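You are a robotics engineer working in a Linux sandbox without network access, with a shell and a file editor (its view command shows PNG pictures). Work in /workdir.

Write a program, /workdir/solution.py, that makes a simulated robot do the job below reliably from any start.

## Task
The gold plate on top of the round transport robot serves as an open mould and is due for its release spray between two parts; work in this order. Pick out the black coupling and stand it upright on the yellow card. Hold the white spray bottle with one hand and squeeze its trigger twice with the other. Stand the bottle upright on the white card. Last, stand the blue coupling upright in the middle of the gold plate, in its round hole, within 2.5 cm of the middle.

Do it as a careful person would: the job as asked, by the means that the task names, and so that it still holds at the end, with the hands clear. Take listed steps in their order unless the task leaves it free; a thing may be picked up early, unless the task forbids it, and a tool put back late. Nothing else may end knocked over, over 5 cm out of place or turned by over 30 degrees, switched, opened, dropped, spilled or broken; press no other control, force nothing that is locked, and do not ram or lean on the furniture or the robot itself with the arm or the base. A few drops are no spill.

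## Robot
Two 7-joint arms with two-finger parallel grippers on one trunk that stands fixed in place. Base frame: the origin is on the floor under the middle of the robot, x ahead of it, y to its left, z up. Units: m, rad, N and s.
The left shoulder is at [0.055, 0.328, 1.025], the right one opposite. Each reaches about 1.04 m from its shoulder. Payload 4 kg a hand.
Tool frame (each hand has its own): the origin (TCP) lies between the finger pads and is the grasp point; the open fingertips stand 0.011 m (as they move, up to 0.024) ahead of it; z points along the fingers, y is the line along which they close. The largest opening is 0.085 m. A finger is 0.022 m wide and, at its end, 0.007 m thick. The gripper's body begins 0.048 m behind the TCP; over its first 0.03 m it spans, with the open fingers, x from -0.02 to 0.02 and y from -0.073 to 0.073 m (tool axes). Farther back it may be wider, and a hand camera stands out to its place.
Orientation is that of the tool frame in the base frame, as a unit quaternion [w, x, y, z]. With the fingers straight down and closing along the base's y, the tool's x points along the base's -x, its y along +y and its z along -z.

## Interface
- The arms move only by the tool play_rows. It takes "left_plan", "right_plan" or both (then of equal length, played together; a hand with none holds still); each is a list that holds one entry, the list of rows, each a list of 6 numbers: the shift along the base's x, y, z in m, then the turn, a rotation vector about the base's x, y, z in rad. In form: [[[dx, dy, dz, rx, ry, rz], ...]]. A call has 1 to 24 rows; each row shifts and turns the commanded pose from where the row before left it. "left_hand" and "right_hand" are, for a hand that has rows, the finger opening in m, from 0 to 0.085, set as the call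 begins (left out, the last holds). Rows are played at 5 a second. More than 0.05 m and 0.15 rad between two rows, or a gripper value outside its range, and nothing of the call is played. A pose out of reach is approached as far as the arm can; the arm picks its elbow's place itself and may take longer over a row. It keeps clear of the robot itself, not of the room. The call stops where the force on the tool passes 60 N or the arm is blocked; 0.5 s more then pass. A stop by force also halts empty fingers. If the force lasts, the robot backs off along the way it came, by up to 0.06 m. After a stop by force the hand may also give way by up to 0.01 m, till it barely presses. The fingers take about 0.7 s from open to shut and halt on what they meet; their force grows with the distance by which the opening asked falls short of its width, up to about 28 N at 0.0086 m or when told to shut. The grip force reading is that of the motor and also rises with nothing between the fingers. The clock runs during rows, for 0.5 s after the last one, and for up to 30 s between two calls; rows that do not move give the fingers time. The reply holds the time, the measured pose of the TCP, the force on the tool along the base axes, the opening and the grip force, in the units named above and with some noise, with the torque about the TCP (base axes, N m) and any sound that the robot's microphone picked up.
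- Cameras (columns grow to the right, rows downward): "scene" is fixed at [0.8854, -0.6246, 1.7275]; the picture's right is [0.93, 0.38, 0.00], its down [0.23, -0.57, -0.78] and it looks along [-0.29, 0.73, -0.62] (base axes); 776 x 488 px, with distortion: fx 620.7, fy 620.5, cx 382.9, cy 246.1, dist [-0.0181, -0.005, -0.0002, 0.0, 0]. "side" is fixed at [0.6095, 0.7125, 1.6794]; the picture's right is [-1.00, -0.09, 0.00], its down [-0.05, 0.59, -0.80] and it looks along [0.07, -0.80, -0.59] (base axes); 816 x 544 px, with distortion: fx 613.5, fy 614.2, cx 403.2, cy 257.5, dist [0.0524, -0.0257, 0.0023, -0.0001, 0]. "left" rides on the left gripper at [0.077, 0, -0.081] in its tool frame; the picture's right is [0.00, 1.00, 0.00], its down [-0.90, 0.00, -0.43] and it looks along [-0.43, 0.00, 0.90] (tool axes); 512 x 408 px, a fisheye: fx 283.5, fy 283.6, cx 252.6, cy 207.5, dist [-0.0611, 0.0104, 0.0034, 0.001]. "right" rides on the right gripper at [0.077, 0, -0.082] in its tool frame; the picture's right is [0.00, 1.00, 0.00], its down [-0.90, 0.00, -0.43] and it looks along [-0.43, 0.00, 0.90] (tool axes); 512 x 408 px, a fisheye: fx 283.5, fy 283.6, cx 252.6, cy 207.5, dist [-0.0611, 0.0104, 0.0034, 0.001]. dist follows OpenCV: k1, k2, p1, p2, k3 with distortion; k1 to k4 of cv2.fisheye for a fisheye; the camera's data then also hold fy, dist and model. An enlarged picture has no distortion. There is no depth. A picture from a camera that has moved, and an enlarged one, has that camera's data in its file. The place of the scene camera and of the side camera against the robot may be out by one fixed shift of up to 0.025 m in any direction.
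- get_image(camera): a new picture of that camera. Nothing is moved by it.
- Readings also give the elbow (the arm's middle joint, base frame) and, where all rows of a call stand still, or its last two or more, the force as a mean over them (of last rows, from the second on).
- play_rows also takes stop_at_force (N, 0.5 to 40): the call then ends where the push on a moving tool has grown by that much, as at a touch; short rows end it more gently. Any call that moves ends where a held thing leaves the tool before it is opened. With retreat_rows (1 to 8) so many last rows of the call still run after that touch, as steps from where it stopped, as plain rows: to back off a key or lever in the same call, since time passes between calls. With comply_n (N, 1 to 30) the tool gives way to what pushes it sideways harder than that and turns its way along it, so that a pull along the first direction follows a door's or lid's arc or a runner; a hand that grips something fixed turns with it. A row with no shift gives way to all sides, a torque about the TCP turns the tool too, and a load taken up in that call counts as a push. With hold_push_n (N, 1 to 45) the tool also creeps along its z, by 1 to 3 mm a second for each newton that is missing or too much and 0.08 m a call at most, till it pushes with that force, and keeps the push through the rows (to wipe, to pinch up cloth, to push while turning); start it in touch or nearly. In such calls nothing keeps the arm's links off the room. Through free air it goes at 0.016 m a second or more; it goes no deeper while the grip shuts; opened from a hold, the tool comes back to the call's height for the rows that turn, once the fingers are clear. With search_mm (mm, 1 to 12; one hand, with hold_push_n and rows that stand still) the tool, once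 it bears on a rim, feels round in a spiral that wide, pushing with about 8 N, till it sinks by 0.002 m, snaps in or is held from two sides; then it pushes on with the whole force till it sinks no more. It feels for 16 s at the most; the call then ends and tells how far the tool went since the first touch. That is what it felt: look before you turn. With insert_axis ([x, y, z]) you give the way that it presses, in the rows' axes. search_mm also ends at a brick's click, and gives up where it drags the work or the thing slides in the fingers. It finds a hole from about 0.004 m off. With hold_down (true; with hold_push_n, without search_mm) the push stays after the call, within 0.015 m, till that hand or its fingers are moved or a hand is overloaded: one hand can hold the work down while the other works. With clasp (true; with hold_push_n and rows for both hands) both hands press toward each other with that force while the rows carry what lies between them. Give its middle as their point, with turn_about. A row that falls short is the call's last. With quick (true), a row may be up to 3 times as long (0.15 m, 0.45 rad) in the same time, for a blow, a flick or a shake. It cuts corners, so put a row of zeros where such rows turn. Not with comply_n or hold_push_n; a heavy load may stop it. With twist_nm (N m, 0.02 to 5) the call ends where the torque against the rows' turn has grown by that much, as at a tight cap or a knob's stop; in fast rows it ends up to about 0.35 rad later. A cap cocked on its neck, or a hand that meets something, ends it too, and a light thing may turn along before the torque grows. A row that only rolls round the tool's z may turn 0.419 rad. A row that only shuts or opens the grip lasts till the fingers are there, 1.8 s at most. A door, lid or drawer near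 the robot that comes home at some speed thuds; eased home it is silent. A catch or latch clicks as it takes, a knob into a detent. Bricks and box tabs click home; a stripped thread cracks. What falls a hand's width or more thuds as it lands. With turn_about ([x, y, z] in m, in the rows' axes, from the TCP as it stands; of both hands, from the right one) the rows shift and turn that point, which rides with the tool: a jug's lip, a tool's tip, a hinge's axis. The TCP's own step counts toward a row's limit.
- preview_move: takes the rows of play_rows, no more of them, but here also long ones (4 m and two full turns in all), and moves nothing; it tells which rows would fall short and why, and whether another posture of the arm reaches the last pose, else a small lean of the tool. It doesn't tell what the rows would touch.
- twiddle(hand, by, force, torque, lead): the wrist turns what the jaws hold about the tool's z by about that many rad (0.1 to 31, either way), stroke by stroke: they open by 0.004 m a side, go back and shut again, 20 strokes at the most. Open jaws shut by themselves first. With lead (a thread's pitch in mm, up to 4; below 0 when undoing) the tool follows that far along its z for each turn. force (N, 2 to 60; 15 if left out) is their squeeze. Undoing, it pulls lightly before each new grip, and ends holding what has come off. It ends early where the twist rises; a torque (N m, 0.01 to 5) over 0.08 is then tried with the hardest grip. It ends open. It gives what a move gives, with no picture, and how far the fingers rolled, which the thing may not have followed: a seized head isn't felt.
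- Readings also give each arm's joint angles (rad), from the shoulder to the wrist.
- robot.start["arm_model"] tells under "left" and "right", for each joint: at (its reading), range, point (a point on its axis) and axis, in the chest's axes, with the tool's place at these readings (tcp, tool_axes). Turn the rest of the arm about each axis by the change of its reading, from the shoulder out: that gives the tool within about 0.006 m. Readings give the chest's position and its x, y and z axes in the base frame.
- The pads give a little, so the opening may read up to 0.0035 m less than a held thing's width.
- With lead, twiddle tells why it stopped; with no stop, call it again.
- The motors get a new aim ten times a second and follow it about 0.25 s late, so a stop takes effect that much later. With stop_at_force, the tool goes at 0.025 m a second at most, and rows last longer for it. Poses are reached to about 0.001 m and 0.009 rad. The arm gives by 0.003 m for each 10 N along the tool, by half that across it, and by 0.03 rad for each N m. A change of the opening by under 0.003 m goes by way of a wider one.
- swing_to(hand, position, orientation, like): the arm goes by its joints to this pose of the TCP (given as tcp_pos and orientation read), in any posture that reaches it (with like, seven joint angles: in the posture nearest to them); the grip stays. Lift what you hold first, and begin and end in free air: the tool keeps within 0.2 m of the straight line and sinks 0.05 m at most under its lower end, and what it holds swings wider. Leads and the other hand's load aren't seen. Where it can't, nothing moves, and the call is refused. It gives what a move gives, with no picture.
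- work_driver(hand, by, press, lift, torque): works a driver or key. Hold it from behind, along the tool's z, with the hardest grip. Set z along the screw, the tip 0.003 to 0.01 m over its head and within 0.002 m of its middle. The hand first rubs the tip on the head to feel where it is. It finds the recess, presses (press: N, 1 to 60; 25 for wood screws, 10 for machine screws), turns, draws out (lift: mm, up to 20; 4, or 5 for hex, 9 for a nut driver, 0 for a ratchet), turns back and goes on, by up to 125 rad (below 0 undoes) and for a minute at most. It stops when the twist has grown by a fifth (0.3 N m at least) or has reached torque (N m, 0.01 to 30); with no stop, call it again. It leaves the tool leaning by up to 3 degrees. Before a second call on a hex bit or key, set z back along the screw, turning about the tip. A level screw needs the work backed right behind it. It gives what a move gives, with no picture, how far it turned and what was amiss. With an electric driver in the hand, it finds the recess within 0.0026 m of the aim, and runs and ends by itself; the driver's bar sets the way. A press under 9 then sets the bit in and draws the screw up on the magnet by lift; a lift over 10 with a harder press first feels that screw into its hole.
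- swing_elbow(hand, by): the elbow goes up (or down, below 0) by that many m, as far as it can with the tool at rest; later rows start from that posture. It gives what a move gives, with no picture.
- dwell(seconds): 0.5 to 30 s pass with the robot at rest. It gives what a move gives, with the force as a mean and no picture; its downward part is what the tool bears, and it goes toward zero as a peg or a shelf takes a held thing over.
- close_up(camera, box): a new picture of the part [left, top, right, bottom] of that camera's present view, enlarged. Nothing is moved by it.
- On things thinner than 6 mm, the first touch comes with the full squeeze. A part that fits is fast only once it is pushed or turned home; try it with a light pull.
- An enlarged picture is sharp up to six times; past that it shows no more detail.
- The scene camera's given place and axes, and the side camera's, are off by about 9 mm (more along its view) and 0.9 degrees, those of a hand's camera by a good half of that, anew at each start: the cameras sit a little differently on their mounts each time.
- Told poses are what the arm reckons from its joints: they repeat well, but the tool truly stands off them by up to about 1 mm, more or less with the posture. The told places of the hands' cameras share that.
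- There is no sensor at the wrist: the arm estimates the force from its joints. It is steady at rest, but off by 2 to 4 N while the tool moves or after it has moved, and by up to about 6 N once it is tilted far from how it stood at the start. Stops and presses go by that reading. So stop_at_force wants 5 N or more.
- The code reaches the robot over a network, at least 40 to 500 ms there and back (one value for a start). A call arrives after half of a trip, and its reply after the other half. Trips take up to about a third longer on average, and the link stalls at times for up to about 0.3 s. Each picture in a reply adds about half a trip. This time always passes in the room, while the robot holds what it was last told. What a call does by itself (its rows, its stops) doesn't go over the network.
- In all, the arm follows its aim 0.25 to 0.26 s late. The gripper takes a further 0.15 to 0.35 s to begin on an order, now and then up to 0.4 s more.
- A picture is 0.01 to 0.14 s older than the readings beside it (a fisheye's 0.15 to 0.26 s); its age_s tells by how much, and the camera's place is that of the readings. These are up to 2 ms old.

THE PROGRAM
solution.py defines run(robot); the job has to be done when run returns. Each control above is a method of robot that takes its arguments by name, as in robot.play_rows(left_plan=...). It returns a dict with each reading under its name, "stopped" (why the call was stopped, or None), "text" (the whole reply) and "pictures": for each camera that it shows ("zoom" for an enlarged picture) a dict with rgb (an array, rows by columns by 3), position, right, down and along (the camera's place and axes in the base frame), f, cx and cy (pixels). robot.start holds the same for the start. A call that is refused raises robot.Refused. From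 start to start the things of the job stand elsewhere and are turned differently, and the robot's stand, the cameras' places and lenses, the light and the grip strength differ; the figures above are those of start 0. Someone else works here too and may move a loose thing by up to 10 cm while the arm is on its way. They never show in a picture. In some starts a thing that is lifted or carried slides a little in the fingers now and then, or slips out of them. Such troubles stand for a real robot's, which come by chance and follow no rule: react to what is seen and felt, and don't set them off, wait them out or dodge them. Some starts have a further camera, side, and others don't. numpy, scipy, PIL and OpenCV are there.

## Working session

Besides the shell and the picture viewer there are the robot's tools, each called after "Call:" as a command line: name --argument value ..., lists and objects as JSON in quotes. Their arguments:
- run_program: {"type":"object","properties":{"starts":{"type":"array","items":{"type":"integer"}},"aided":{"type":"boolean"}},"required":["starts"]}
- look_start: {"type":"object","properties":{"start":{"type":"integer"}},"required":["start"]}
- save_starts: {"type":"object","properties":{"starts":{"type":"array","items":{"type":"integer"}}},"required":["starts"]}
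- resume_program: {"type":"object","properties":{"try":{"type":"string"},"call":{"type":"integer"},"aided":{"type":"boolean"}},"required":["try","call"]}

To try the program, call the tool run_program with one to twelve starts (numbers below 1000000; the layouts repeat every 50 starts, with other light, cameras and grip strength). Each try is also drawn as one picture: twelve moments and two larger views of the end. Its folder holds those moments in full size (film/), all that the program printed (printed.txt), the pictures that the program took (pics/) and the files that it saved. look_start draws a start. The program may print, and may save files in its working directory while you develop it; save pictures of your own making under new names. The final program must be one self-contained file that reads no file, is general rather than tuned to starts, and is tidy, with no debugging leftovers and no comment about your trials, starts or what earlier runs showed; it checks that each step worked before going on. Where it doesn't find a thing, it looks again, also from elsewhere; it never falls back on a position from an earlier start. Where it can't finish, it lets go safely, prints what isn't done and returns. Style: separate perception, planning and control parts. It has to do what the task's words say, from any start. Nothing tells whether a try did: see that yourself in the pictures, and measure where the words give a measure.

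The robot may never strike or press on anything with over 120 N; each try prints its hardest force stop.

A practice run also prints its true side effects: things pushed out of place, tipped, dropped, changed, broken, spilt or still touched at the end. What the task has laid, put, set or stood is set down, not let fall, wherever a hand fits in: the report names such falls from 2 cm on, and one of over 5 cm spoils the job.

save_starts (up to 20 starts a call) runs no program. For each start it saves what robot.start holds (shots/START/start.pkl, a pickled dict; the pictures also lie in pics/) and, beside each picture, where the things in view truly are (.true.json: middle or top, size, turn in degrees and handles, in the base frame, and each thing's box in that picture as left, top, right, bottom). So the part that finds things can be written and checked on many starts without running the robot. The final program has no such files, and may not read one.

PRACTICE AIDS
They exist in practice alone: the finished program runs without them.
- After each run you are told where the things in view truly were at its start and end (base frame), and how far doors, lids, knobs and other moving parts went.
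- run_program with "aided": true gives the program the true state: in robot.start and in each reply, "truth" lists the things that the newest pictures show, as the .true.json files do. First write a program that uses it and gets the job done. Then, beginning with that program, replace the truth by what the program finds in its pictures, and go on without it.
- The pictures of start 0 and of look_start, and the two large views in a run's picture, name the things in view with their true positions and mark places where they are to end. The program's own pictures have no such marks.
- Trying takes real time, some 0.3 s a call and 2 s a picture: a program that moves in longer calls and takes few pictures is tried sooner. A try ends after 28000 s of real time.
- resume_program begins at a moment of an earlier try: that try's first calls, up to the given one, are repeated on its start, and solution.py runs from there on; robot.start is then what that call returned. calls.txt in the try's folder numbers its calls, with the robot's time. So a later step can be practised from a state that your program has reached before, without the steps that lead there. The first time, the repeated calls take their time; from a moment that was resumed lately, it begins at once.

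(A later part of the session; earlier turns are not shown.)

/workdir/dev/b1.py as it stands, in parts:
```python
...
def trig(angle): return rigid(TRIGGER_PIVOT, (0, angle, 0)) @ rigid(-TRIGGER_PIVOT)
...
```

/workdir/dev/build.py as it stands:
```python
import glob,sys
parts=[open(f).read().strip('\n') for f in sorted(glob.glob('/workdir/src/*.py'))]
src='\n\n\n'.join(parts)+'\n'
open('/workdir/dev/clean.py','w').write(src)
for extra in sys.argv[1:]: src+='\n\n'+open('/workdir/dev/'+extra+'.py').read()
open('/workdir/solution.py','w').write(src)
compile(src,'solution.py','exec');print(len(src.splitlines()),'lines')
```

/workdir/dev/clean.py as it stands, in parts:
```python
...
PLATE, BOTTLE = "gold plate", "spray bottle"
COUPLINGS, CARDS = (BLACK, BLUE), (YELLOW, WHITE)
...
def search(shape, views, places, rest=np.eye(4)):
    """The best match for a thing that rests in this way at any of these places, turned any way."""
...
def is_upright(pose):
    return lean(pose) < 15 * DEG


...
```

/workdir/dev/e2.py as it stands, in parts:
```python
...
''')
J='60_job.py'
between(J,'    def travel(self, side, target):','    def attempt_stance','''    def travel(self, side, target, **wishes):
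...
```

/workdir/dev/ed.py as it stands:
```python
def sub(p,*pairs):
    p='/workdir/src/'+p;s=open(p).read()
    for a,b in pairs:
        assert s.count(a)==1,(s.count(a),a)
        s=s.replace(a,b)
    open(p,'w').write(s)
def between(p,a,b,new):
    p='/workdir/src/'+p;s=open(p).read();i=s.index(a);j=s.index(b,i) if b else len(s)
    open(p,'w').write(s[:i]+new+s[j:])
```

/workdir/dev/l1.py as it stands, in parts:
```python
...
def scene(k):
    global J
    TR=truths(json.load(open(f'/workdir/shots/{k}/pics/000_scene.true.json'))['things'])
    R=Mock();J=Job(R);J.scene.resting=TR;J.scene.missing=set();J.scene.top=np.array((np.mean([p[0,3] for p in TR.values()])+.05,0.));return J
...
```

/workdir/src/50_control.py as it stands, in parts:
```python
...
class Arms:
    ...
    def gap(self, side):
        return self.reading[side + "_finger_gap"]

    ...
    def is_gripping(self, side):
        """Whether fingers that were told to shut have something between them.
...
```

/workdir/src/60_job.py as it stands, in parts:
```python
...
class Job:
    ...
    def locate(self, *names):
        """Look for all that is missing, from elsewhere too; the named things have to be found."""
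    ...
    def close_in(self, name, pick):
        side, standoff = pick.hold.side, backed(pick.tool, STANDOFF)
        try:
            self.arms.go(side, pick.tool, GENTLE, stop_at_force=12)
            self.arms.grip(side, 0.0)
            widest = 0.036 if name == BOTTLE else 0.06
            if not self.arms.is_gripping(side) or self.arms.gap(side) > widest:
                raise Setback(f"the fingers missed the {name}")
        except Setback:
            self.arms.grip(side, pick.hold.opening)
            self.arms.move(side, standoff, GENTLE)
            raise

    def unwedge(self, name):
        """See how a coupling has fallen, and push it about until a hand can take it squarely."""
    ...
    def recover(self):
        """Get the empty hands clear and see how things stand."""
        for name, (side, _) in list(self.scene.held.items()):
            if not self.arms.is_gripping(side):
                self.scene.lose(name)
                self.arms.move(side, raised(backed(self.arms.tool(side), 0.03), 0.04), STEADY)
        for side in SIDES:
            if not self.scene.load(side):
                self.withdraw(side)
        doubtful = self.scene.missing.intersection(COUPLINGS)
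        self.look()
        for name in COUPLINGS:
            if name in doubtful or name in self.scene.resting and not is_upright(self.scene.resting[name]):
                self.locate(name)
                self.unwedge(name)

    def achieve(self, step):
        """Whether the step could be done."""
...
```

```bash
cd /workdir && python3 - <<'EOF'
import re,glob,collections
c=collections.defaultdict(list)
for f in glob.glob('runs/0[23]*/log.txt'):
    n=None
    for l in open(f):
        m=re.search(r'pick (spray|black|blue)',l)
        if m: n=m[1]
        if 'trigger' in l: n=None
        m=re.search(r'grip \w+ 0.0 .*gap([\d.]+) f([\d.]+)',l)
        if m and n: c[n].append(float(m[1]));n=None
for k,v in c.items(): v=sorted(v);print(k,len(v),v[:6],v[-6:])
EOF
cat > dev/e3.py <<'EOF'
from ed import *
sub('60_job.py',
('''            widest = 0.036 if name == BOTTLE else 0.06
            if not self.arms.is_gripping(side) or self.arms.gap(side) > widest:
''','''            least, most = (0.022, 0.036) if name == BOTTLE else (0.015, 0.06)
            if not (self.arms.is_gripping(side) and least < self.arms.gap(side) < most):
'''),
('''        for name in COUPLINGS:
            if name in doubtful or name in self.scene.resting and not is_upright(self.scene.resting[name]):
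                self.locate(name)
                self.unwedge(name)
''','''        for name in COUPLINGS:
            fallen = name in self.scene.resting and not is_upright(self.scene.resting[name])
            if (fallen or name in doubtful) and not self.scene.held:
                self.locate(name)
                self.unwedge(name)
'''))
EOF
PYTHONPATH=dev python3 dev/e3.py && python3 dev/build.py spy
```

```text
black 89 [0.0287, 0.0287, 0.0287, 0.0287, 0.0288, 0.0288] [0.03, 0.0301, 0.0304, 0.0372, 0.038, 0.0385]
spray 108 [0.0299, 0.0299, 0.0299, 0.0299, 0.0299, 0.0299] [0.0308, 0.0308, 0.0308, 0.031, 0.0313, 0.0316]
blue 76 [0.0, 0.0, 0.0, 0.0, 0.0287, 0.0288] [0.0301, 0.0301, 0.0301, 0.0301, 0.0301, 0.0304]
2129 lines
```

Call:
run_program --starts '[560,1000,1053,1107,1162,1215,1266,1318,1370,1423,1477,1538]'

```text
start 560: the program ran to its end; ended at 403 s after 229 calls; force stops 0; side effects: none; picture: runs/034_start560/film.png
truly, at the start (base frame, m): black coupling middle [0.612, 0.023, 1.075], turned -45.0 degrees; index card middle [0.412, 0.1, 1.041], turned 45.0 degrees; spray bottle middle [0.756, -0.152, 1.175], turned -16.0 degrees; spray bottle trigger middle [0.72, -0.142, 1.265], turned to -0.0 degrees (shut 0.0, open 20.0); index card middle [0.454, -0.154, 1.041], turned -45.0 degrees; blue coupling middle [0.706, 0.286, 1.067], turned 106.0 degrees; large tool plate middle [0.608, 0.032, 1.07], turned -65.0 degrees; load booking button middle [0.681, 0.417, 0.835], slid to -0.0 (shut 0.0, open 0.004)
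truly, at the end (base frame, m): black coupling middle [0.411, 0.1, 1.07], turned -24.0 degrees; index card middle [0.412, 0.1, 1.041], turned 45.0 degrees; spray bottle middle [0.453, -0.158, 1.177], turned -147.0 degrees; spray bottle trigger middle [0.484, -0.138, 1.267], turned to -0.0 degrees (shut 0.0, open 20.0); index card middle [0.454, -0.154, 1.041], turned -45.0 degrees; blue coupling middle [0.613, 0.024, 1.075], turned 132.0 degrees; large tool plate middle [0.608, 0.032, 1.07], turned -65.0 degrees
truly, parts that move: spray bottle trigger turns from 0 (shut) to 20 (open) degrees: -0 at the start, -0 to 19.2 on the way, -0 at the end; load booking button slides from 0 (shut) to 4 (open) mm: -0 at the start, -0 to -0 on the way, -0 at the end; transport robot power switch turns from 0 (shut) to 90 (open) degrees: 90 at the start, 90 to 90 on the way, 90 at the end
Setback: the black coupling slipped out of the fingers.
Setback: the black coupling slipped out of the fingers.
undone [] regrasps 0 clicks 2 pics 89 cpu70

start 1000: the program ran to its end; ended at 459 s after 247 calls; force stops 0; side effects: none; picture: runs/034_start1000/film.png
truly, at the start (base frame, m): black coupling middle [0.764, 0.097, 1.075], turned 0.0 degrees; index card middle [0.48, 0.15, 1.041], turned -48.0 degrees; spray bottle middle [0.955, -0.002, 1.175], turned 68.0 degrees; spray bottle trigger middle [0.941, -0.036, 1.265], turned to -0.0 degrees (shut 0.0, open 20.0); index card middle [0.57, -0.173, 1.041], turned 174.0 degrees; blue coupling middle [0.567, 0.028, 1.067], turned -88.0 degrees; large tool plate middle [0.755, 0.1, 1.07], turned -20.0 degrees; load booking button middle [0.437, 0.326, 0.835], slid to -0.0 (shut 0.0, open 0.004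); transport robot power switch middle [0.488, 0.377, 0.835], turned to 90.0 degrees (shut 0.0, open 90.0)
truly, at the end (base frame, m): black coupling middle [0.482, 0.151, 1.07], turned 25.0 degrees; index card middle [0.48, 0.15, 1.041], turned -49.0 degrees; spray bottle middle [0.571, -0.176, 1.177], turned -169.0 degrees; spray bottle trigger middle [0.607, -0.169, 1.267], turned to -0.0 degrees (shut 0.0, open 20.0); index card middle [0.57, -0.173, 1.041], turned 174.0 degrees; blue coupling middle [0.765, 0.094, 1.075], turned -57.0 degrees; large tool plate middle [0.755, 0.1, 1.07], turned -20.0 degrees
truly, parts that move: spray bottle trigger turns from 0 (shut) to 20 (open) degrees: -0 at the start, -0 to 20 on the way, -0 at the end; load booking button slides from 0 (shut) to 4 (open) mm: -0 at the start, -0 to -0 on the way, -0 at the end; transport robot power switch turns from 0 (shut) to 90 (open) degrees: 90 at the start, 90 to 90 on the way, 90 at the end; transport robot stop button slides from 0 (shut) to 8 (open) mm: 0 at the start, 0 to 0 on the way, 0 at the end
undone [] regrasps 1 clicks 2 pics 96 cpu56

start 1053: the program ran to its end; ended at 280 s after 167 calls; force stops 0; side effects: none; picture: runs/034_start1053/film.png
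truly, at the start (base frame, m): black coupling middle [0.788, 0.129, 1.075], turned -45.0 degrees; index card middle [0.509, 0.028, 1.041], turned -135.0 degrees; spray bottle middle [0.887, -0.084, 1.175], turned 118.0 degrees; spray bottle trigger middle [0.904, -0.116, 1.265], turned to -0.0 degrees (shut 0.0, open 20.0); index card middle [0.564, -0.187, 1.041], turned 51.0 degrees; blue coupling middle [0.552, 0.15, 1.067], turned -178.0 degrees; large tool plate middle [0.784, 0.137, 1.07], turned -65.0 degrees
truly, at the end (base frame, m): black coupling middle [0.509, 0.029, 1.07], turned -50.0 degrees; index card middle [0.509, 0.028, 1.041], turned -135.0 degrees; spray bottle middle [0.555, -0.184, 1.177], turned -153.0 degrees; spray bottle trigger middle [0.588, -0.167, 1.267], turned to -0.0 degrees (shut 0.0, open 20.0); index card middle [0.564, -0.187, 1.041], turned 51.0 degrees; blue coupling middle [0.786, 0.128, 1.075], turned -180.0 degrees; large tool plate middle [0.784, 0.137, 1.07], turned -65.0 degrees
truly, parts that move: spray bottle trigger turns from 0 (shut) to 20 (open) degrees: -0 at the start, -0 to 20 on the way, -0 at the end; load booking button slides from 0 (shut) to 4 (open) mm: -0 at the start, -0 to -0 on the way, -0 at the end; transport robot power switch turns from 0 (shut) to 90 (open) degrees: 90 at the start, 90 to 90 on the way, 90 at the end; transport robot stop button slides from 0 (shut) to 8 (open) mm: 0 at the start, 0 to 0 on the way, 0 at the end
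Setback: the blue coupling slipped out of the fingers.
undone [] regrasps 0 clicks 2 pics 66 cpu49

start 1107: the program ran to its end; ended at 425 s after 207 calls; force stops 0; side effects: none; picture: runs/034_start1107/film.png
truly, at the start (base frame, m): black coupling middle [0.813, 0.225, 1.075], turned -45.0 degrees; index card middle [0.669, 0.122, 1.041], turned -42.0 degrees; spray bottle middle [0.689, -0.153, 1.175], turned -107.0 degrees; spray bottle trigger middle [0.7, -0.118, 1.265], turned to -0.0 degrees (shut 0.0, open 20.0); index card middle [0.57, 0.008, 1.041], turned -32.0 degrees; blue coupling middle [0.74, 0.401, 1.067], turned -45.0 degrees; large tool plate middle [0.809, 0.233, 1.07], turned -65.0 degrees; load booking button middle [0.716, 0.452, 0.835], slid to -0.0 (shut 0.0, open 0.004)
truly, at the end (base frame, m): black coupling middle [0.667, 0.122, 1.07], turned -44.0 degrees; index card middle [0.669, 0.122, 1.041], turned -42.0 degrees; spray bottle middle [0.573, 0.005, 1.177], turned 145.0 degrees; spray bottle trigger middle [0.603, -0.016, 1.267], turned to -0.0 degrees (shut 0.0, open 20.0); index card middle [0.57, 0.008, 1.041], turned -33.0 degrees; blue coupling middle [0.812, 0.227, 1.075], turned -10.0 degrees; large tool plate middle [0.809, 0.233, 1.07], turned -65.0 degrees
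truly, parts that move: spray bottle trigger turns from 0 (shut) to 20 (open) degrees: -0 at the start, -0 to 19.3 on the way, -0 at the end; load booking button slides from 0 (shut) to 4 (open) mm: -0 at the start, -0 to -0 on the way, -0 at the end; transport robot stop button slides from 0 (shut) to 8 (open) mm: 0 at the start, 0 to 0 on the way, 0 at the end; transport robot power switch turns from 0 (shut) to 90 (open) degrees: 90 at the start, 90 to 90 on the way, 90 at the end
Setback: the black coupling slipped out of the fingers.
undone [] regrasps 0 clicks 2 pics 79 cpu53

start 1162: the program ran to its end; ended at 328 s after 159 calls; force stops 0; side effects: none; picture: runs/034_start1162/film.png
truly, at the start (base frame, m): black coupling middle [0.732, 0.144, 1.075], turned -45.0 degrees; index card middle [0.478, 0.069, 1.041], turned 93.0 degrees; spray bottle middle [0.873, -0.05, 1.175], turned -173.0 degrees; spray bottle trigger middle [0.909, -0.045, 1.265], turned to -0.0 degrees (shut 0.0, open 20.0); index card middle [0.527, -0.136, 1.041], turned 114.0 degrees; blue coupling middle [0.571, 0.241, 1.067], turned 34.0 degrees; large tool plate middle [0.728, 0.152, 1.07], turned -65.0 degrees
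truly, at the end (base frame, m): black coupling middle [0.48, 0.07, 1.07], turned -53.0 degrees; index card middle [0.478, 0.069, 1.041], turned 93.0 degrees; spray bottle middle [0.531, -0.132, 1.177], turned 135.0 degrees; spray bottle trigger middle [0.557, -0.157, 1.267], turned to -0.0 degrees (shut 0.0, open 20.0); index card middle [0.527, -0.136, 1.041], turned 114.0 degrees; blue coupling middle [0.731, 0.144, 1.075], turned 69.0 degrees; large tool plate middle [0.728, 0.152, 1.07], turned -65.0 degrees
truly, parts that move: spray bottle trigger turns from 0 (shut) to 20 (open) degrees: -0 at the start, -0 to 20 on the way, -0 at the end; transport robot stop button slides from 0 (shut) to 8 (open) mm: 0 at the start, 0 to 0 on the way, 0 at the end
Setback: the fingers missed the blue coupling.
undone [] regrasps 0 clicks 2 pics 60 cpu42

start 1215: the program ran to its end; ended at 226 s after 149 calls; force stops 0; side effects: none; picture: runs/034_start1215/film.png
truly, at the start (base frame, m): black coupling middle [0.728, -0.001, 1.075], turned -45.0 degrees; index card middle [0.528, 0.076, 1.041], turned 45.0 degrees; spray bottle middle [0.725, -0.305, 1.175], turned 156.0 degrees; spray bottle trigger middle [0.758, -0.32, 1.265], turned to -0.0 degrees (shut 0.0, open 20.0); index card middle [0.535, -0.11, 1.041], turned -76.0 degrees; blue coupling middle [0.817, 0.189, 1.067], turned -111.0 degrees; large tool plate middle [0.724, 0.007, 1.07], turned -65.0 degrees
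truly, at the end (base frame, m): black coupling middle [0.53, 0.077, 1.07], turned -51.0 degrees; index card middle [0.528, 0.076, 1.041], turned 45.0 degrees; spray bottle middle [0.538, -0.113, 1.177], turned -137.0 degrees; spray bottle trigger middle [0.565, -0.089, 1.267], turned to -0.0 degrees (shut 0.0, open 20.0); index card middle [0.535, -0.11, 1.041], turned -76.0 degrees; blue coupling middle [0.729, 0.0, 1.075], turned -109.0 degrees; large tool plate middle [0.724, 0.007, 1.07], turned -65.0 degrees
truly, parts that move: spray bottle trigger turns from 0 (shut) to 20 (open) degrees: -0 at the start, -0 to 20 on the way, -0 at the end; load booking button slides from 0 (shut) to 4 (open) mm: -0 at the start, -0 to -0 on the way, -0 at the end; transport robot power switch turns from 0 (shut) to 90 (open) degrees: 90 at the start, 90 to 90 on the way, 90 at the end; transport robot stop button slides from 0 (shut) to 8 (open) mm: 0 at the start, 0 to 0 on the way, 0 at the end
undone [] regrasps 0 clicks 2 pics 59 cpu38

start 1266: the program ran to its end; ended at 314 s after 186 calls; force stops 0; side effects: none; picture: runs/034_start1266/film.png
truly, at the start (base frame, m): black coupling middle [0.791, 0.124, 1.075], turned -45.0 degrees; index card middle [0.577, 0.264, 1.041], turned 107.0 degrees; spray bottle middle [0.815, -0.188, 1.175], turned -50.0 degrees; spray bottle trigger middle [0.792, -0.16, 1.265], turned to -0.0 degrees (shut 0.0, open 20.0); index card middle [0.482, 0.058, 1.041], turned 140.0 degrees; blue coupling middle [0.584, 0.119, 1.067], turned 51.0 degrees; large tool plate middle [0.787, 0.132, 1.07], turned -65.0 degrees
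truly, at the end (base frame, m): black coupling middle [0.576, 0.265, 1.07], turned -47.0 degrees; index card middle [0.577, 0.264, 1.041], turned 107.0 degrees; spray bottle middle [0.483, 0.061, 1.177], turned 168.0 degrees; spray bottle trigger middle [0.519, 0.053, 1.267], turned to -0.0 degrees (shut 0.0, open 20.0); index card middle [0.482, 0.058, 1.041], turned 140.0 degrees; blue coupling middle [0.79, 0.123, 1.075], turned 107.0 degrees; large tool plate middle [0.787, 0.132, 1.07], turned -65.0 degrees
truly, parts that move: spray bottle trigger turns from 0 (shut) to 20 (open) degrees: -0 at the start, -0 to 20 on the way, -0 at the end; transport robot stop button slides from 0 (shut) to 8 (open) mm: 0 at the start, 0 to 0 on the way, 0 at the end
undone [] regrasps 0 clicks 2 pics 72 cpu47

start 1318: the program ran to its end; ended at 267 s after 149 calls; force stops 0; side effects: none; picture: runs/034_start1318/film.png
truly, at the start (base frame, m): black coupling middle [0.707, 0.066, 1.075], turned -45.0 degrees; index card middle [0.507, 0.144, 1.041], turned 45.0 degrees; spray bottle middle [0.782, -0.299, 1.175], turned 156.0 degrees; spray bottle trigger middle [0.815, -0.315, 1.265], turned to -0.0 degrees (shut 0.0, open 20.0); index card middle [0.494, -0.087, 1.041], turned -1.0 degrees; blue coupling middle [0.725, 0.285, 1.067], turned -41.0 degrees; large tool plate middle [0.703, 0.075, 1.07], turned -65.0 degrees
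truly, at the end (base frame, m): black coupling middle [0.506, 0.143, 1.07], turned -49.0 degrees; index card middle [0.507, 0.144, 1.041], turned 45.0 degrees; spray bottle middle [0.496, -0.091, 1.177], turned -163.0 degrees; spray bottle trigger middle [0.531, -0.08, 1.267], turned to -0.0 degrees (shut 0.0, open 20.0); index card middle [0.494, -0.087, 1.041], turned -1.0 degrees; blue coupling middle [0.707, 0.067, 1.075], turned -6.0 degrees; large tool plate middle [0.703, 0.075, 1.07], turned -65.0 degrees
truly, parts that move: spray bottle trigger turns from 0 (shut) to 20 (open) degrees: -0 at the start, -0 to 20 on the way, -0 at the end; transport robot power switch turns from 0 (shut) to 90 (open) degrees: 90 at the start, 90 to 90 on the way, 90 at the end; transport robot stop button slides from 0 (shut) to 8 (open) mm: 0 at the start, 0 to 0 on the way, 0 at the end; load booking button slides from 0 (shut) to 4 (open) mm: -0 at the start, -0 to -0 on the way, -0 at the end
undone [] regrasps 0 clicks 2 pics 59 cpu38

start 1370: the program ran to its end; ended at 299 s after 186 calls; force stops 0; side effects: none; picture: runs/034_start1370/film.png
truly, at the start (base frame, m): black coupling middle [0.673, 0.1, 1.075], turned -45.0 degrees; index card middle [0.473, 0.177, 1.041], turned 45.0 degrees; spray bottle middle [0.789, -0.292, 1.175], turned 28.0 degrees; spray bottle trigger middle [0.757, -0.309, 1.265], turned to -0.0 degrees (shut 0.0, open 20.0); index card middle [0.508, -0.007, 1.041], turned -54.0 degrees; blue coupling middle [0.6, 0.276, 1.067], turned -45.0 degrees; large tool plate middle [0.669, 0.109, 1.07], turned -65.0 degrees
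truly, at the end (base frame, m): black coupling middle [0.473, 0.178, 1.07], turned -50.0 degrees; index card middle [0.473, 0.177, 1.041], turned 45.0 degrees; spray bottle middle [0.507, -0.006, 1.177], turned -156.0 degrees; spray bottle trigger middle [0.54, 0.009, 1.267], turned to -0.0 degrees (shut 0.0, open 20.0); index card middle [0.508, -0.007, 1.041], turned -54.0 degrees; blue coupling middle [0.673, 0.101, 1.075], turned -10.0 degrees; large tool plate middle [0.669, 0.109, 1.07], turned -65.0 degrees
truly, parts that move: spray bottle trigger turns from 0 (shut) to 20 (open) degrees: -0 at the start, -0 to 18.7 on the way, -0 at the end; load booking button slides from 0 (shut) to 4 (open) mm: -0 at the start, -0 to -0 on the way, -0 at the end; transport robot power switch turns from 0 (shut) to 90 (open) degrees: 90 at the start, 90 to 90 on the way, 90 at the end; transport robot stop button slides from 0 (shut) to 8 (open) mm: 0 at the start, 0 to 0 on the way, 0 at the end
undone [] regrasps 0 clicks 2 pics 68 cpu52

start 1423: the program ran to its end; ended at 317 s after 153 calls; force stops 0; side effects: none; picture: runs/034_start1423/film.png
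truly, at the start (base frame, m): black coupling middle [0.718, 0.056, 1.075], turned -45.0 degrees; index card middle [0.418, 0.016, 1.041], turned 92.0 degrees; spray bottle middle [0.755, -0.156, 1.175], turned -137.0 degrees; spray bottle trigger middle [0.782, -0.131, 1.265], turned to -0.0 degrees (shut 0.0, open 20.0); index card middle [0.584, -0.112, 1.041], turned 164.0 degrees; blue coupling middle [0.617, 0.3, 1.067], turned -142.0 degrees; large tool plate middle [0.714, 0.064, 1.07], turned -65.0 degrees
truly, at the end (base frame, m): black coupling middle [0.418, 0.018, 1.07], turned -73.0 degrees; index card middle [0.418, 0.016, 1.041], turned 92.0 degrees; spray bottle middle [0.579, -0.107, 1.177], turned 167.0 degrees; spray bottle trigger middle [0.615, -0.115, 1.267], turned to -0.0 degrees (shut 0.0, open 20.0); index card middle [0.584, -0.112, 1.041], turned 164.0 degrees; blue coupling middle [0.718, 0.057, 1.075], turned -121.0 degrees; large tool plate middle [0.714, 0.064, 1.07], turned -65.0 degrees
truly, parts that move: spray bottle trigger turns from 0 (shut) to 20 (open) degrees: -0 at the start, -0 to 18.7 on the way, -0 at the end; transport robot stop button slides from 0 (shut) to 8 (open) mm: 0 at the start, 0 to 0 on the way, 0 at the end
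undone [] regrasps 0 clicks 2 pics 59 cpu43

start 1477: the program ran to its end; ended at 290 s after 167 calls; force stops 0; side effects: none; picture: runs/034_start1477/film.png
truly, at the start (base frame, m): black coupling middle [0.647, 0.127, 1.075], turned -45.0 degrees; index card middle [0.435, 0.053, 1.041], turned 48.0 degrees; spray bottle middle [0.672, -0.203, 1.175], turned -139.0 degrees; spray bottle trigger middle [0.7, -0.179, 1.265], turned to -0.0 degrees (shut 0.0, open 20.0); index card middle [0.525, -0.083, 1.041], turned 89.0 degrees; blue coupling middle [0.718, 0.296, 1.067], turned -110.0 degrees; large tool plate middle [0.643, 0.135, 1.07], turned -65.0 degrees
truly, at the end (base frame, m): black coupling middle [0.434, 0.053, 1.07], turned -60.0 degrees; index card middle [0.435, 0.053, 1.041], turned 48.0 degrees; spray bottle middle [0.53, -0.088, 1.177], turned -132.0 degrees; spray bottle trigger middle [0.555, -0.061, 1.267], turned to -0.0 degrees (shut 0.0, open 20.0); index card middle [0.525, -0.083, 1.041], turned 89.0 degrees; blue coupling middle [0.646, 0.127, 1.075], turned -85.0 degrees; large tool plate middle [0.643, 0.135, 1.07], turned -65.0 degrees
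truly, parts that move: spray bottle trigger turns from 0 (shut) to 20 (open) degrees: -0 at the start, -0 to 20 on the way, -0 at the end
Setback: the black coupling slipped out of the fingers.
undone [] regrasps 0 clicks 2 pics 66 cpu52

start 1538: the program ran to its end; ended at 247 s after 147 calls; force stops 0; side effects: none; picture: runs/034_start1538/film.png
truly, at the start (base frame, m): black coupling middle [0.795, 0.136, 1.075], turned -45.0 degrees; index card middle [0.526, 0.107, 1.041], turned 62.0 degrees; spray bottle middle [0.799, -0.186, 1.175], turned 173.0 degrees; spray bottle trigger middle [0.836, -0.191, 1.265], turned to -0.0 degrees (shut 0.0, open 20.0); index card middle [0.602, -0.07, 1.041], turned 48.0 degrees; blue coupling middle [0.697, 0.317, 1.067], turned 154.0 degrees; large tool plate middle [0.791, 0.145, 1.07], turned -65.0 degrees
truly, at the end (base frame, m): black coupling middle [0.524, 0.107, 1.07], turned -47.0 degrees; index card middle [0.526, 0.107, 1.041], turned 62.0 degrees; spray bottle middle [0.6, -0.072, 1.177], turned -154.0 degrees; spray bottle trigger middle [0.633, -0.056, 1.267], turned to -0.0 degrees (shut 0.0, open 20.0); index card middle [0.602, -0.07, 1.041], turned 48.0 degrees; blue coupling middle [0.794, 0.135, 1.075], turned -171.0 degrees; large tool plate middle [0.791, 0.145, 1.07], turned -65.0 degrees
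truly, parts that move: spray bottle trigger turns from 0 (shut) to 20 (open) degrees: -0 at the start, -0 to 19.2 on the way, -0 at the end; load booking button slides from 0 (shut) to 4 (open) mm: -0 at the start, -0 to -0 on the way, -0 at the end; transport robot power switch turns from 0 (shut) to 90 (open) degrees: 90 at the start, 90 to 90 on the way, 90 at the end; transport robot stop button slides from 0 (shut) to 8 (open) mm: 0 at the start, 0 to 0 on the way, 0 at the end
undone [] regrasps 0 clicks 2 pics 59 cpu35
```

Call:
run_program --starts '[2024,2075,2126,2178,2229,2280,2317,2369,2421,2481,2533,2586]'

```text
start 2024: the program ran to its end; ended at 415 s after 249 calls; force stops 0; side effects: none; picture: runs/035_start2024/film.png
truly, at the start (base frame, m): black coupling middle [0.76, 0.013, 1.075], turned -45.0 degrees; index card middle [0.537, 0.209, 1.041], turned -178.0 degrees; spray bottle middle [0.888, -0.119, 1.175], turned 58.0 degrees; spray bottle trigger middle [0.869, -0.15, 1.265], turned to -0.0 degrees (shut 0.0, open 20.0); index card middle [0.617, -0.182, 1.041], turned 82.0 degrees; blue coupling middle [0.734, 0.272, 1.067], turned -77.0 degrees; large tool plate middle [0.756, 0.022, 1.07], turned -65.0 degrees
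truly, at the end (base frame, m): black coupling middle [0.535, 0.209, 1.07], turned -54.0 degrees; index card middle [0.537, 0.209, 1.041], turned -178.0 degrees; spray bottle middle [0.62, -0.192, 1.177], turned 108.0 degrees; spray bottle trigger middle [0.632, -0.227, 1.267], turned to -0.0 degrees (shut 0.0, open 20.0); index card middle [0.617, -0.182, 1.041], turned 82.0 degrees; blue coupling middle [0.759, 0.013, 1.075], turned -42.0 degrees; large tool plate middle [0.756, 0.022, 1.07], turned -65.0 degrees
truly, parts that move: spray bottle trigger turns from 0 (shut) to 20 (open) degrees: -0 at the start, -0 to 20 on the way, -0 at the end; transport robot stop button slides from 0 (shut) to 8 (open) mm: 0 at the start, 0 to 0 on the way, 0 at the end
undone [] regrasps 1 clicks 2 pics 96 cpu51

start 2075: the program ran to its end; ended at 448 s after 242 calls; force stops 0; side effects: none; picture: runs/035_start2075/film.png
truly, at the start (base frame, m): black coupling middle [0.674, 0.015, 1.075], turned -45.0 degrees; index card middle [0.474, 0.092, 1.041], turned 45.0 degrees; spray bottle middle [0.747, -0.268, 1.175], turned 27.0 degrees; spray bottle trigger middle [0.714, -0.285, 1.265], turned to -0.0 degrees (shut 0.0, open 20.0); index card middle [0.516, -0.163, 1.041], turned -45.0 degrees; blue coupling middle [0.799, 0.228, 1.067], turned 17.0 degrees; large tool plate middle [0.67, 0.023, 1.07], turned -65.0 degrees
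truly, at the end (base frame, m): black coupling middle [0.475, 0.092, 1.07], turned -179.0 degrees; index card middle [0.474, 0.092, 1.041], turned 45.0 degrees; spray bottle middle [0.519, -0.165, 1.177], turned -166.0 degrees; spray bottle trigger middle [0.554, -0.156, 1.267], turned to -0.0 degrees (shut 0.0, open 20.0); index card middle [0.516, -0.163, 1.041], turned -45.0 degrees; blue coupling middle [0.674, 0.014, 1.075], turned 21.0 degrees; large tool plate middle [0.67, 0.023, 1.07], turned -65.0 degrees
truly, parts that move: spray bottle trigger turns from 0 (shut) to 20 (open) degrees: -0 at the start, -0 to 17.4 on the way, -0 at the end; transport robot stop button slides from 0 (shut) to 8 (open) mm: 0 at the start, 0 to 0 on the way, 0 at the end
Setback: the black coupling slipped out of the fingers.
undone [] regrasps 0 clicks 2 pics 90 cpu78

start 2126: the program ran to its end; ended at 311 s after 187 calls; force stops 0; side effects: none; picture: runs/035_start2126/film.png
truly, at the start (base frame, m): black coupling middle [0.725, 0.048, 1.075], turned -45.0 degrees; index card middle [0.525, 0.125, 1.041], turned 45.0 degrees; spray bottle middle [0.873, -0.205, 1.175], turned -123.0 degrees; spray bottle trigger middle [0.893, -0.175, 1.265], turned to -0.0 degrees (shut 0.0, open 20.0); index card middle [0.675, -0.194, 1.041], turned 130.0 degrees; blue coupling middle [0.795, 0.257, 1.067], turned -88.0 degrees; large tool plate middle [0.721, 0.057, 1.07], turned -65.0 degrees
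truly, at the end (base frame, m): black coupling middle [0.525, 0.126, 1.07], turned -50.0 degrees; index card middle [0.525, 0.125, 1.041], turned 45.0 degrees; spray bottle middle [0.676, -0.199, 1.177], turned 127.0 degrees; spray bottle trigger middle [0.699, -0.228, 1.267], turned to -0.0 degrees (shut 0.0, open 20.0); index card middle [0.675, -0.194, 1.041], turned 129.0 degrees; blue coupling middle [0.726, 0.049, 1.075], turned -52.0 degrees; large tool plate middle [0.721, 0.057, 1.07], turned -65.0 degrees
truly, parts that move: spray bottle trigger turns from 0 (shut) to 20 (open) degrees: -0 at the start, -0 to 20 on the way, -0 at the end; transport robot power switch turns from 0 (shut) to 90 (open) degrees: 90 at the start, 90 to 90 on the way, 90 at the end; transport robot stop button slides from 0 (shut) to 8 (open) mm: 0 at the start, 0 to 0 on the way, 0 at the end; load booking button slides from 0 (shut) to 4 (open) mm: -0 at the start, -0 to -0 on the way, -0 at the end
undone [] regrasps 0 clicks 2 pics 70 cpu43

start 2178: the program ran to its end; ended at 422 s after 252 calls; force stops 0; side effects: none; picture: runs/035_start2178/film.png
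truly, at the start (base frame, m): black coupling middle [0.798, 0.21, 1.075], turned -45.0 degrees; index card middle [0.598, 0.287, 1.041], turned 45.0 degrees; spray bottle middle [0.742, -0.225, 1.175], turned 62.0 degrees; spray bottle trigger middle [0.725, -0.257, 1.265], turned to -0.0 degrees (shut 0.0, open 20.0); index card middle [0.634, -0.076, 1.041], turned -19.0 degrees; blue coupling middle [0.692, 0.389, 1.067], turned 51.0 degrees; large tool plate middle [0.794, 0.219, 1.07], turned -65.0 degrees
truly, at the end (base frame, m): black coupling middle [0.598, 0.288, 1.07], turned -50.0 degrees; index card middle [0.598, 0.287, 1.041], turned 45.0 degrees; spray bottle middle [0.636, -0.07, 1.177], turned -179.0 degrees; spray bottle trigger middle [0.673, -0.069, 1.267], turned to -0.0 degrees (shut 0.0, open 20.0); index card middle [0.634, -0.076, 1.041], turned -19.0 degrees; blue coupling middle [0.797, 0.21, 1.075], turned -63.0 degrees; large tool plate middle [0.794, 0.219, 1.07], turned -65.0 degrees
truly, parts that move: spray bottle trigger turns from 0 (shut) to 20 (open) degrees: -0 at the start, -0 to 17.3 on the way, -0 at the end; transport robot stop button slides from 0 (shut) to 8 (open) mm: 0 at the start, 0 to 0 on the way, 0 at the end; load booking button slides from 0 (shut) to 4 (open) mm: -0 at the start, -0 to -0 on the way, -0 at the end; transport robot power switch turns from 0 (shut) to 90 (open) degrees: 90 at the start, 90 to 90 on the way, 90 at the end
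Setback: the left arm did not arrive: stopped (left hand): the held thing left the tool; the commanded pose is now the measured one.
undone [] regrasps 0 clicks 2 pics 99 cpu65

start 2229: the program ran to its end; ended at 239 s after 152 calls; force stops 0; side effects: none; picture: runs/035_start2229/film.png
truly, at the start (base frame, m): black coupling middle [0.723, 0.205, 1.075], turned -45.0 degrees; index card middle [0.489, 0.083, 1.041], turned -59.0 degrees; spray bottle middle [0.666, -0.062, 1.175], turned 116.0 degrees; spray bottle trigger middle [0.682, -0.095, 1.265], turned to -0.0 degrees (shut 0.0, open 20.0); index card middle [0.502, -0.062, 1.041], turned -43.0 degrees; blue coupling middle [0.536, 0.178, 1.067], turned -122.0 degrees; large tool plate middle [0.719, 0.214, 1.07], turned -65.0 degrees
truly, at the end (base frame, m): black coupling middle [0.489, 0.084, 1.07], turned -54.0 degrees; index card middle [0.489, 0.083, 1.041], turned -59.0 degrees; spray bottle middle [0.502, -0.057, 1.177], turned -156.0 degrees; spray bottle trigger middle [0.535, -0.042, 1.267], turned to -0.0 degrees (shut 0.0, open 20.0); index card middle [0.502, -0.062, 1.041], turned -43.0 degrees; blue coupling middle [0.723, 0.204, 1.075], turned -87.0 degrees; large tool plate middle [0.719, 0.214, 1.07], turned -65.0 degrees
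truly, parts that move: spray bottle trigger turns from 0 (shut) to 20 (open) degrees: -0 at the start, -0 to 20 on the way, -0 at the end; load booking button slides from 0 (shut) to 4 (open) mm: -0 at the start, -0 to -0 on the way, -0 at the end; transport robot power switch turns from 0 (shut) to 90 (open) degrees: 90 at the start, 90 to 90 on the way, 90 at the end; transport robot stop button slides from 0 (shut) to 8 (open) mm: 0 at the start, 0 to 0 on the way, 0 at the end
undone [] regrasps 0 clicks 2 pics 59 cpu33

start 2280: the program ran to its end; ended at 471 s after 245 calls; force stops 0; side effects: none; picture: runs/035_start2280/film.png
truly, at the start (base frame, m): black coupling middle [0.793, 0.052, 1.075], turned -45.0 degrees; index card middle [0.595, 0.183, 1.041], turned -63.0 degrees; spray bottle middle [0.734, -0.222, 1.175], turned 68.0 degrees; spray bottle trigger middle [0.721, -0.255, 1.265], turned to -0.0 degrees (shut 0.0, open 20.0); index card middle [0.498, 0.006, 1.041], turned -30.0 degrees; blue coupling middle [0.732, 0.359, 1.067], turned -172.0 degrees; large tool plate middle [0.789, 0.06, 1.07], turned -65.0 degrees
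truly, at the end (base frame, m): black coupling middle [0.594, 0.183, 1.07], turned -47.0 degrees; index card middle [0.595, 0.183, 1.041], turned -63.0 degrees; spray bottle middle [0.5, 0.003, 1.177], turned 159.0 degrees; spray bottle trigger middle [0.535, -0.01, 1.267], turned to -0.0 degrees (shut 0.0, open 20.0); index card middle [0.498, 0.006, 1.041], turned -30.0 degrees; blue coupling middle [0.794, 0.051, 1.075], turned -156.0 degrees; large tool plate middle [0.789, 0.06, 1.07], turned -65.0 degrees
truly, parts that move: spray bottle trigger turns from 0 (shut) to 20 (open) degrees: -0 at the start, -0 to 20 on the way, -0 at the end; transport robot stop button slides from 0 (shut) to 8 (open) mm: 0 at the start, 0 to 0 on the way, 0 at the end
undone [] regrasps 1 clicks 2 pics 93 cpu49

start 2317: the program ran to its end; ended at 401 s after 197 calls; force stops 0; side effects: none; picture: runs/035_start2317/film.png
truly, at the start (base frame, m): black coupling middle [0.737, 0.148, 1.075], turned -45.0 degrees; index card middle [0.466, 0.146, 1.041], turned -48.0 degrees; spray bottle middle [0.757, -0.244, 1.175], turned -44.0 degrees; spray bottle trigger middle [0.731, -0.218, 1.265], turned to -0.0 degrees (shut 0.0, open 20.0); index card middle [0.546, 0.024, 1.041], turned -103.0 degrees; blue coupling middle [0.675, 0.345, 1.067], turned 106.0 degrees; large tool plate middle [0.733, 0.157, 1.07], turned -65.0 degrees; load booking button middle [0.681, 0.417, 0.835], slid to -0.0 (shut 0.0, open 0.004)
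truly, at the end (base frame, m): black coupling middle [0.466, 0.147, 1.07], turned -54.0 degrees; index card middle [0.466, 0.146, 1.041], turned -49.0 degrees; spray bottle middle [0.547, 0.022, 1.177], turned -124.0 degrees; spray bottle trigger middle [0.567, 0.052, 1.267], turned to -0.0 degrees (shut 0.0, open 20.0); index card middle [0.546, 0.024, 1.041], turned -103.0 degrees; blue coupling middle [0.737, 0.148, 1.075], turned 121.0 degrees; large tool plate middle [0.733, 0.157, 1.07], turned -65.0 degrees
truly, parts that move: spray bottle trigger turns from 0 (shut) to 20 (open) degrees: -0 at the start, -0 to 20 on the way, -0 at the end; load booking button slides from 0 (shut) to 4 (open) mm: -0 at the start, -0 to -0 on the way, -0 at the end; transport robot power switch turns from 0 (shut) to 90 (open) degrees: 90 at the start, 90 to 90 on the way, 90 at the end; transport robot stop button slides from 0 (shut) to 8 (open) mm: 0 at the start, 0 to 0 on the way, 0 at the end
undone [] regrasps 0 clicks 2 pics 77 cpu46

start 2369: the program ran to its end; ended at 258 s after 137 calls; force stops 0; side effects: none; picture: runs/035_start2369/film.png
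truly, at the start (base frame, m): black coupling middle [0.718, 0.129, 1.075], turned -45.0 degrees; index card middle [0.518, 0.206, 1.041], turned 45.0 degrees; spray bottle middle [0.625, -0.155, 1.175], turned -153.0 degrees; spray bottle trigger middle [0.658, -0.139, 1.265], turned to -0.0 degrees (shut 0.0, open 20.0); index card middle [0.47, -0.053, 1.041], turned -71.0 degrees; blue coupling middle [0.816, 0.27, 1.067], turned -102.0 degrees; large tool plate middle [0.714, 0.138, 1.07], turned -65.0 degrees
truly, at the end (base frame, m): black coupling middle [0.519, 0.21, 1.07], turned -49.0 degrees; index card middle [0.518, 0.206, 1.041], turned 45.0 degrees; spray bottle middle [0.469, -0.053, 1.177], turned -132.0 degrees; spray bottle trigger middle [0.494, -0.026, 1.267], turned to -0.0 degrees (shut 0.0, open 20.0); index card middle [0.47, -0.053, 1.041], turned -71.0 degrees; blue coupling middle [0.716, 0.132, 1.075], turned -66.0 degrees; large tool plate middle [0.714, 0.138, 1.07], turned -65.0 degrees
truly, parts that move: spray bottle trigger turns from 0 (shut) to 20 (open) degrees: -0 at the start, -0 to 17.6 on the way, -0 at the end; transport robot stop button slides from 0 (shut) to 8 (open) mm: 0 at the start, 0 to 0 on the way, 0 at the end
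undone [] regrasps 0 clicks 2 pics 53 cpu36

start 2421: the program ran to its end; ended at 293 s after 183 calls; force stops 0; side effects: none; picture: runs/035_start2421/film.png
truly, at the start (base frame, m): black coupling middle [0.616, 0.005, 1.075], turned 0.0 degrees; index card middle [0.42, -0.082, 1.041], turned 90.0 degrees; spray bottle middle [0.843, -0.15, 1.175], turned -105.0 degrees; spray bottle trigger middle [0.852, -0.114, 1.265], turned to -0.0 degrees (shut 0.0, open 20.0); index card middle [0.464, -0.208, 1.041], turned 173.0 degrees; blue coupling middle [0.486, 0.21, 1.067], turned 153.0 degrees; large tool plate middle [0.607, 0.008, 1.07], turned -20.0 degrees; load booking button middle [0.387, 0.276, 0.835], slid to -0.0 (shut 0.0, open 0.004); transport robot power switch middle [0.438, 0.327, 0.835], turned to 90.0 degrees (shut 0.0, open 90.0)
truly, at the end (base frame, m): black coupling middle [0.422, -0.082, 1.07], turned 0.0 degrees; index card middle [0.42, -0.082, 1.041], turned 90.0 degrees; spray bottle middle [0.464, -0.209, 1.177], turned -168.0 degrees; spray bottle trigger middle [0.5, -0.201, 1.267], turned to -0.0 degrees (shut 0.0, open 20.0); index card middle [0.464, -0.208, 1.041], turned 173.0 degrees; blue coupling middle [0.617, 0.006, 1.075], turned 113.0 degrees; large tool plate middle [0.607, 0.008, 1.07], turned -20.0 degrees
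truly, parts that move: spray bottle trigger turns from 0 (shut) to 20 (open) degrees: -0 at the start, -0 to 18.8 on the way, -0 at the end; load booking button slides from 0 (shut) to 4 (open) mm: -0 at the start, -0 to -0 on the way, -0 at the end; transport robot power switch turns from 0 (shut) to 90 (open) degrees: 90 at the start, 90 to 90 on the way, 90 at the end; transport robot stop button slides from 0 (shut) to 8 (open) mm: 0 at the start, 0 to 0 on the way, 0 at the end
undone [] regrasps 0 clicks 2 pics 70 cpu42

start 2481: the program ran to its end; ended at 367 s after 201 calls; force stops 0; side effects: none; picture: runs/035_start2481/film.png
truly, at the start (base frame, m): black coupling middle [0.645, 0.057, 1.075], turned -45.0 degrees; index card middle [0.445, 0.134, 1.041], turned 45.0 degrees; spray bottle middle [0.7, -0.233, 1.175], turned -64.0 degrees; spray bottle trigger middle [0.684, -0.2, 1.265], turned to -0.0 degrees (shut 0.0, open 20.0); index card middle [0.487, -0.121, 1.041], turned -45.0 degrees; blue coupling middle [0.596, 0.26, 1.067], turned 67.0 degrees; large tool plate middle [0.641, 0.065, 1.07], turned -65.0 degrees
truly, at the end (base frame, m): black coupling middle [0.445, 0.133, 1.07], turned -50.0 degrees; index card middle [0.445, 0.134, 1.041], turned 45.0 degrees; spray bottle middle [0.49, -0.12, 1.177], turned 145.0 degrees; spray bottle trigger middle [0.52, -0.141, 1.267], turned to -0.0 degrees (shut 0.0, open 20.0); index card middle [0.487, -0.121, 1.041], turned -45.0 degrees; blue coupling middle [0.647, 0.057, 1.075], turned 101.0 degrees; large tool plate middle [0.641, 0.065, 1.07], turned -65.0 degrees
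truly, parts that move: spray bottle trigger turns from 0 (shut) to 20 (open) degrees: -0 at the start, -0 to 20 on the way, -0 at the end; transport robot stop button slides from 0 (shut) to 8 (open) mm: 0 at the start, 0 to 0 on the way, 0 at the end
undone [] regrasps 0 clicks 2 pics 74 cpu49

start 2533: the program ran to its end; ended at 279 s after 142 calls; force stops 0; side effects: none; picture: runs/035_start2533/film.png
truly, at the start (base frame, m): black coupling middle [0.642, 0.054, 1.075], turned -45.0 degrees; index card middle [0.442, 0.131, 1.041], turned 45.0 degrees; spray bottle middle [0.721, -0.183, 1.175], turned 101.0 degrees; spray bottle trigger middle [0.728, -0.219, 1.265], turned to -0.0 degrees (shut 0.0, open 20.0); index card middle [0.484, -0.124, 1.041], turned -45.0 degrees; blue coupling middle [0.704, 0.319, 1.067], turned -173.0 degrees; large tool plate middle [0.638, 0.062, 1.07], turned -65.0 degrees
truly, at the end (base frame, m): black coupling middle [0.442, 0.13, 1.07], turned -59.0 degrees; index card middle [0.442, 0.131, 1.041], turned 45.0 degrees; spray bottle middle [0.48, -0.125, 1.177], turned -167.0 degrees; spray bottle trigger middle [0.516, -0.117, 1.267], turned to -0.0 degrees (shut 0.0, open 20.0); index card middle [0.484, -0.124, 1.041], turned -45.0 degrees; blue coupling middle [0.643, 0.054, 1.075], turned -143.0 degrees; large tool plate middle [0.638, 0.062, 1.07], turned -65.0 degrees
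truly, parts that move: spray bottle trigger turns from 0 (shut) to 20 (open) degrees: -0 at the start, -0 to 17.8 on the way, -0 at the end; transport robot stop button slides from 0 (shut) to 8 (open) mm: 0 at the start, 0 to 0 on the way, 0 at the end
undone [] regrasps 0 clicks 2 pics 53 cpu39

start 2586: the program ran to its end; ended at 343 s after 189 calls; force stops 0; side effects: none; picture: runs/035_start2586/film.png
truly, at the start (base frame, m): black coupling middle [0.709, 0.064, 1.075], turned -45.0 degrees; index card middle [0.518, 0.208, 1.041], turned 162.0 degrees; spray bottle middle [0.714, -0.186, 1.175], turned 40.0 degrees; spray bottle trigger middle [0.686, -0.21, 1.265], turned to -0.0 degrees (shut 0.0, open 20.0); index card middle [0.513, -0.063, 1.041], turned -71.0 degrees; blue coupling middle [0.677, 0.317, 1.067], turned -136.0 degrees; large tool plate middle [0.705, 0.073, 1.07], turned -65.0 degrees
truly, at the end (base frame, m): black coupling middle [0.518, 0.209, 1.07], turned -53.0 degrees; index card middle [0.518, 0.208, 1.041], turned 162.0 degrees; spray bottle middle [0.51, -0.068, 1.177], turned -135.0 degrees; spray bottle trigger middle [0.536, -0.042, 1.267], turned to -0.0 degrees (shut 0.0, open 20.0); index card middle [0.513, -0.063, 1.041], turned -71.0 degrees; blue coupling middle [0.71, 0.065, 1.075], turned -114.0 degrees; large tool plate middle [0.705, 0.073, 1.07], turned -65.0 degrees
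truly, parts that move: spray bottle trigger turns from 0 (shut) to 20 (open) degrees: -0 at the start, -0 to 19.3 on the way, -0 at the end; transport robot stop button slides from 0 (shut) to 8 (open) mm: 0 at the start, 0 to 0 on the way, 0 at the end
undone [] regrasps 0 clicks 2 pics 73 cpu45
```

```bash
cd /workdir && for s in 035_start2075 035_start2178 035_start2369 035_start2533 035_start2229; do echo $s $(grep " trigger " runs/$s/log.txt | sed -E 's/.*trigger (-?[0-9]+) .*clicks([0-9]).*F(.*)/\1°c\2,F\3/' | tr '\n' ' ') $(grep "pick spray" runs/$s/log.txt | tail -1 | grep -o "grip[^c]*" | head -1); done; python3 - <<'EOF'
import re,glob
rows=[]
for f in sorted(glob.glob('/workdir/runs/0[23]*/log.txt')):
    c=0;seq=[]
    for l in open(f):
        m=re.search(r'\] trigger (-?\d+) .*clicks(\d) .*trig([-\d.]+) true (\[[^]]*\]) est (\[[^]]*\]) F(.*)',l)
        if m: seq.append((int(m[1]),int(m[2]),float(m[3]),m[4],m[5],float(m[6])))
    if not seq: continue
    mx=max(seq,key=lambda s:s[2])
    rows.append((mx[2],f[14:27],mx[0],mx[5],mx[3],mx[4]))
    for a,b in zip(seq,seq[1:]):
        if b[1]>a[1] and b[2]<13.5: print('click by',b[2],end='; ')
        if b[1]==a[1] and a[2]<5 and b[2]>8: print('none at',b[2],end='; ')
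print()
for r in sorted(rows)[:14]: print(*r)
print(len(rows))
EOF
ls runs/035_start2075/film | tail -4
```

```text
035_start2075 0°c0,F-1.1 16°c1,F7.9 21°c1,F9.0 2°c1,F-0.3 17°c2,F8.8 21°c2,F9.3 2°c2,F-0.5 grip[-11. -8. 193.]
035_start2178 1°c0,F-0.1 12°c1,F7.7 16°c1,F8.8 20°c1,F10.9 19°c1,F12.1 1°c1,F0.2 17°c2,F7.8 19°c2,F9.7 19°c2,F11.8 2°c2,F1.2 grip[-11. -8. 193.]
035_start2369 3°c0,F0.1 15°c1,F7.7 22°c1,F8.7 3°c1,F-1.7 22°c2,F7.3 2°c2,F0.3 grip[-11. -8. 193.]
035_start2533 2°c0,F2.6 16°c1,F9.0 23°c1,F10.3 3°c1,F1.1 21°c2,F9.6 2°c2,F1.1 grip[-11. -8. 193.]
035_start2229 2°c0,F0.9 10°c1,F8.0 18°c1,F9.2 21°c1,F9.7 1°c1,F-0.9 17°c2,F7.3 19°c2,F9.1 22°c2,F9.6 0°c2,F-0.1 grip[-11. -8. 193.]
click by 13.1; click by 12.8; click by 13.4; click by 12.6; click by 12.9; click by 12.1; click by 12.1; click by 12.5; click by 13.4; click by 13.2; click by 11.7; click by 13.0; click by 13.4; click by 13.0; click by 12.1; click by 11.7; click by 13.4; click by 12.7; click by 13.4; click by 12.0; click by 12.5; click by 13.0; click by 13.0; click by 13.4; click by 12.0; click by 12.5; click by 13.4; click by 11.5; click by 13.1; click by 12.1; click by 12.5; 
16.2 025_start1/lo 18 12.8 [h44 d14 z198 dip4 roll-6] [h43 d15 z196 dip2 roll-6]
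17.7 025_start23/l 19 8.6 [h-44 d12 z199 dip2 roll2] [h-44 d14 z198 dip-0 roll2]
17.9 030_start19/l 22 9.5 [h42 d10 z197 dip6 roll-5] [h40 d11 z196 dip5 roll-4]
17.9 030_start21/l 22 9.1 [h45 d6 z200 dip2 roll-2] [h44 d7 z198 dip1 roll-3]
18.1 025_start27/l 20 9.6 [h43 d12 z197 dip6 roll-6] [h41 d13 z196 dip5 roll-5]
18.3 031_start21/l 22 10.9 [h45 d8 z199 dip2 roll-2] [h44 d10 z198 dip1 roll-3]
18.5 031_start26/l 21 9.6 [h44 d5 z199 dip2 roll-2] [h43 d8 z198 dip0 roll-1]
18.8 030_start16/l 22 7.3 [h42 d10 z197 dip8 roll-4] [h40 d12 z195 dip6 roll-4]
19.0 027_start3/lo 21 10.1 [h43 d12 z200 dip2 roll-2] [h42 d14 z198 dip1 roll-1]
19.1 031_start25/l 21 11.3 [h43 d12 z197 dip9 roll-5] [h38 d14 z195 dip7 roll-4]
19.5 026_start5/lo 23 9.7 [h42 d10 z200 dip2 roll-2] [h40 d11 z198 dip3 roll-1]
19.8 026_start1/lo 22 8.3 [h42 d11 z196 dip4 roll-6] [h40 d11 z195 dip3 roll-6]
20.0 026_start23/l 21 9.2 [h-39 d11 z199 dip3 roll5] [h-38 d15 z196 dip-1 roll5]
20.0 027_start22/l 22 6.6 [h44 d10 z199 dip2 roll-2] [h43 d13 z198 dip-0 roll-2]
25
08_260s.png
09_308s.png
10_383s.png
11_448s.png
```

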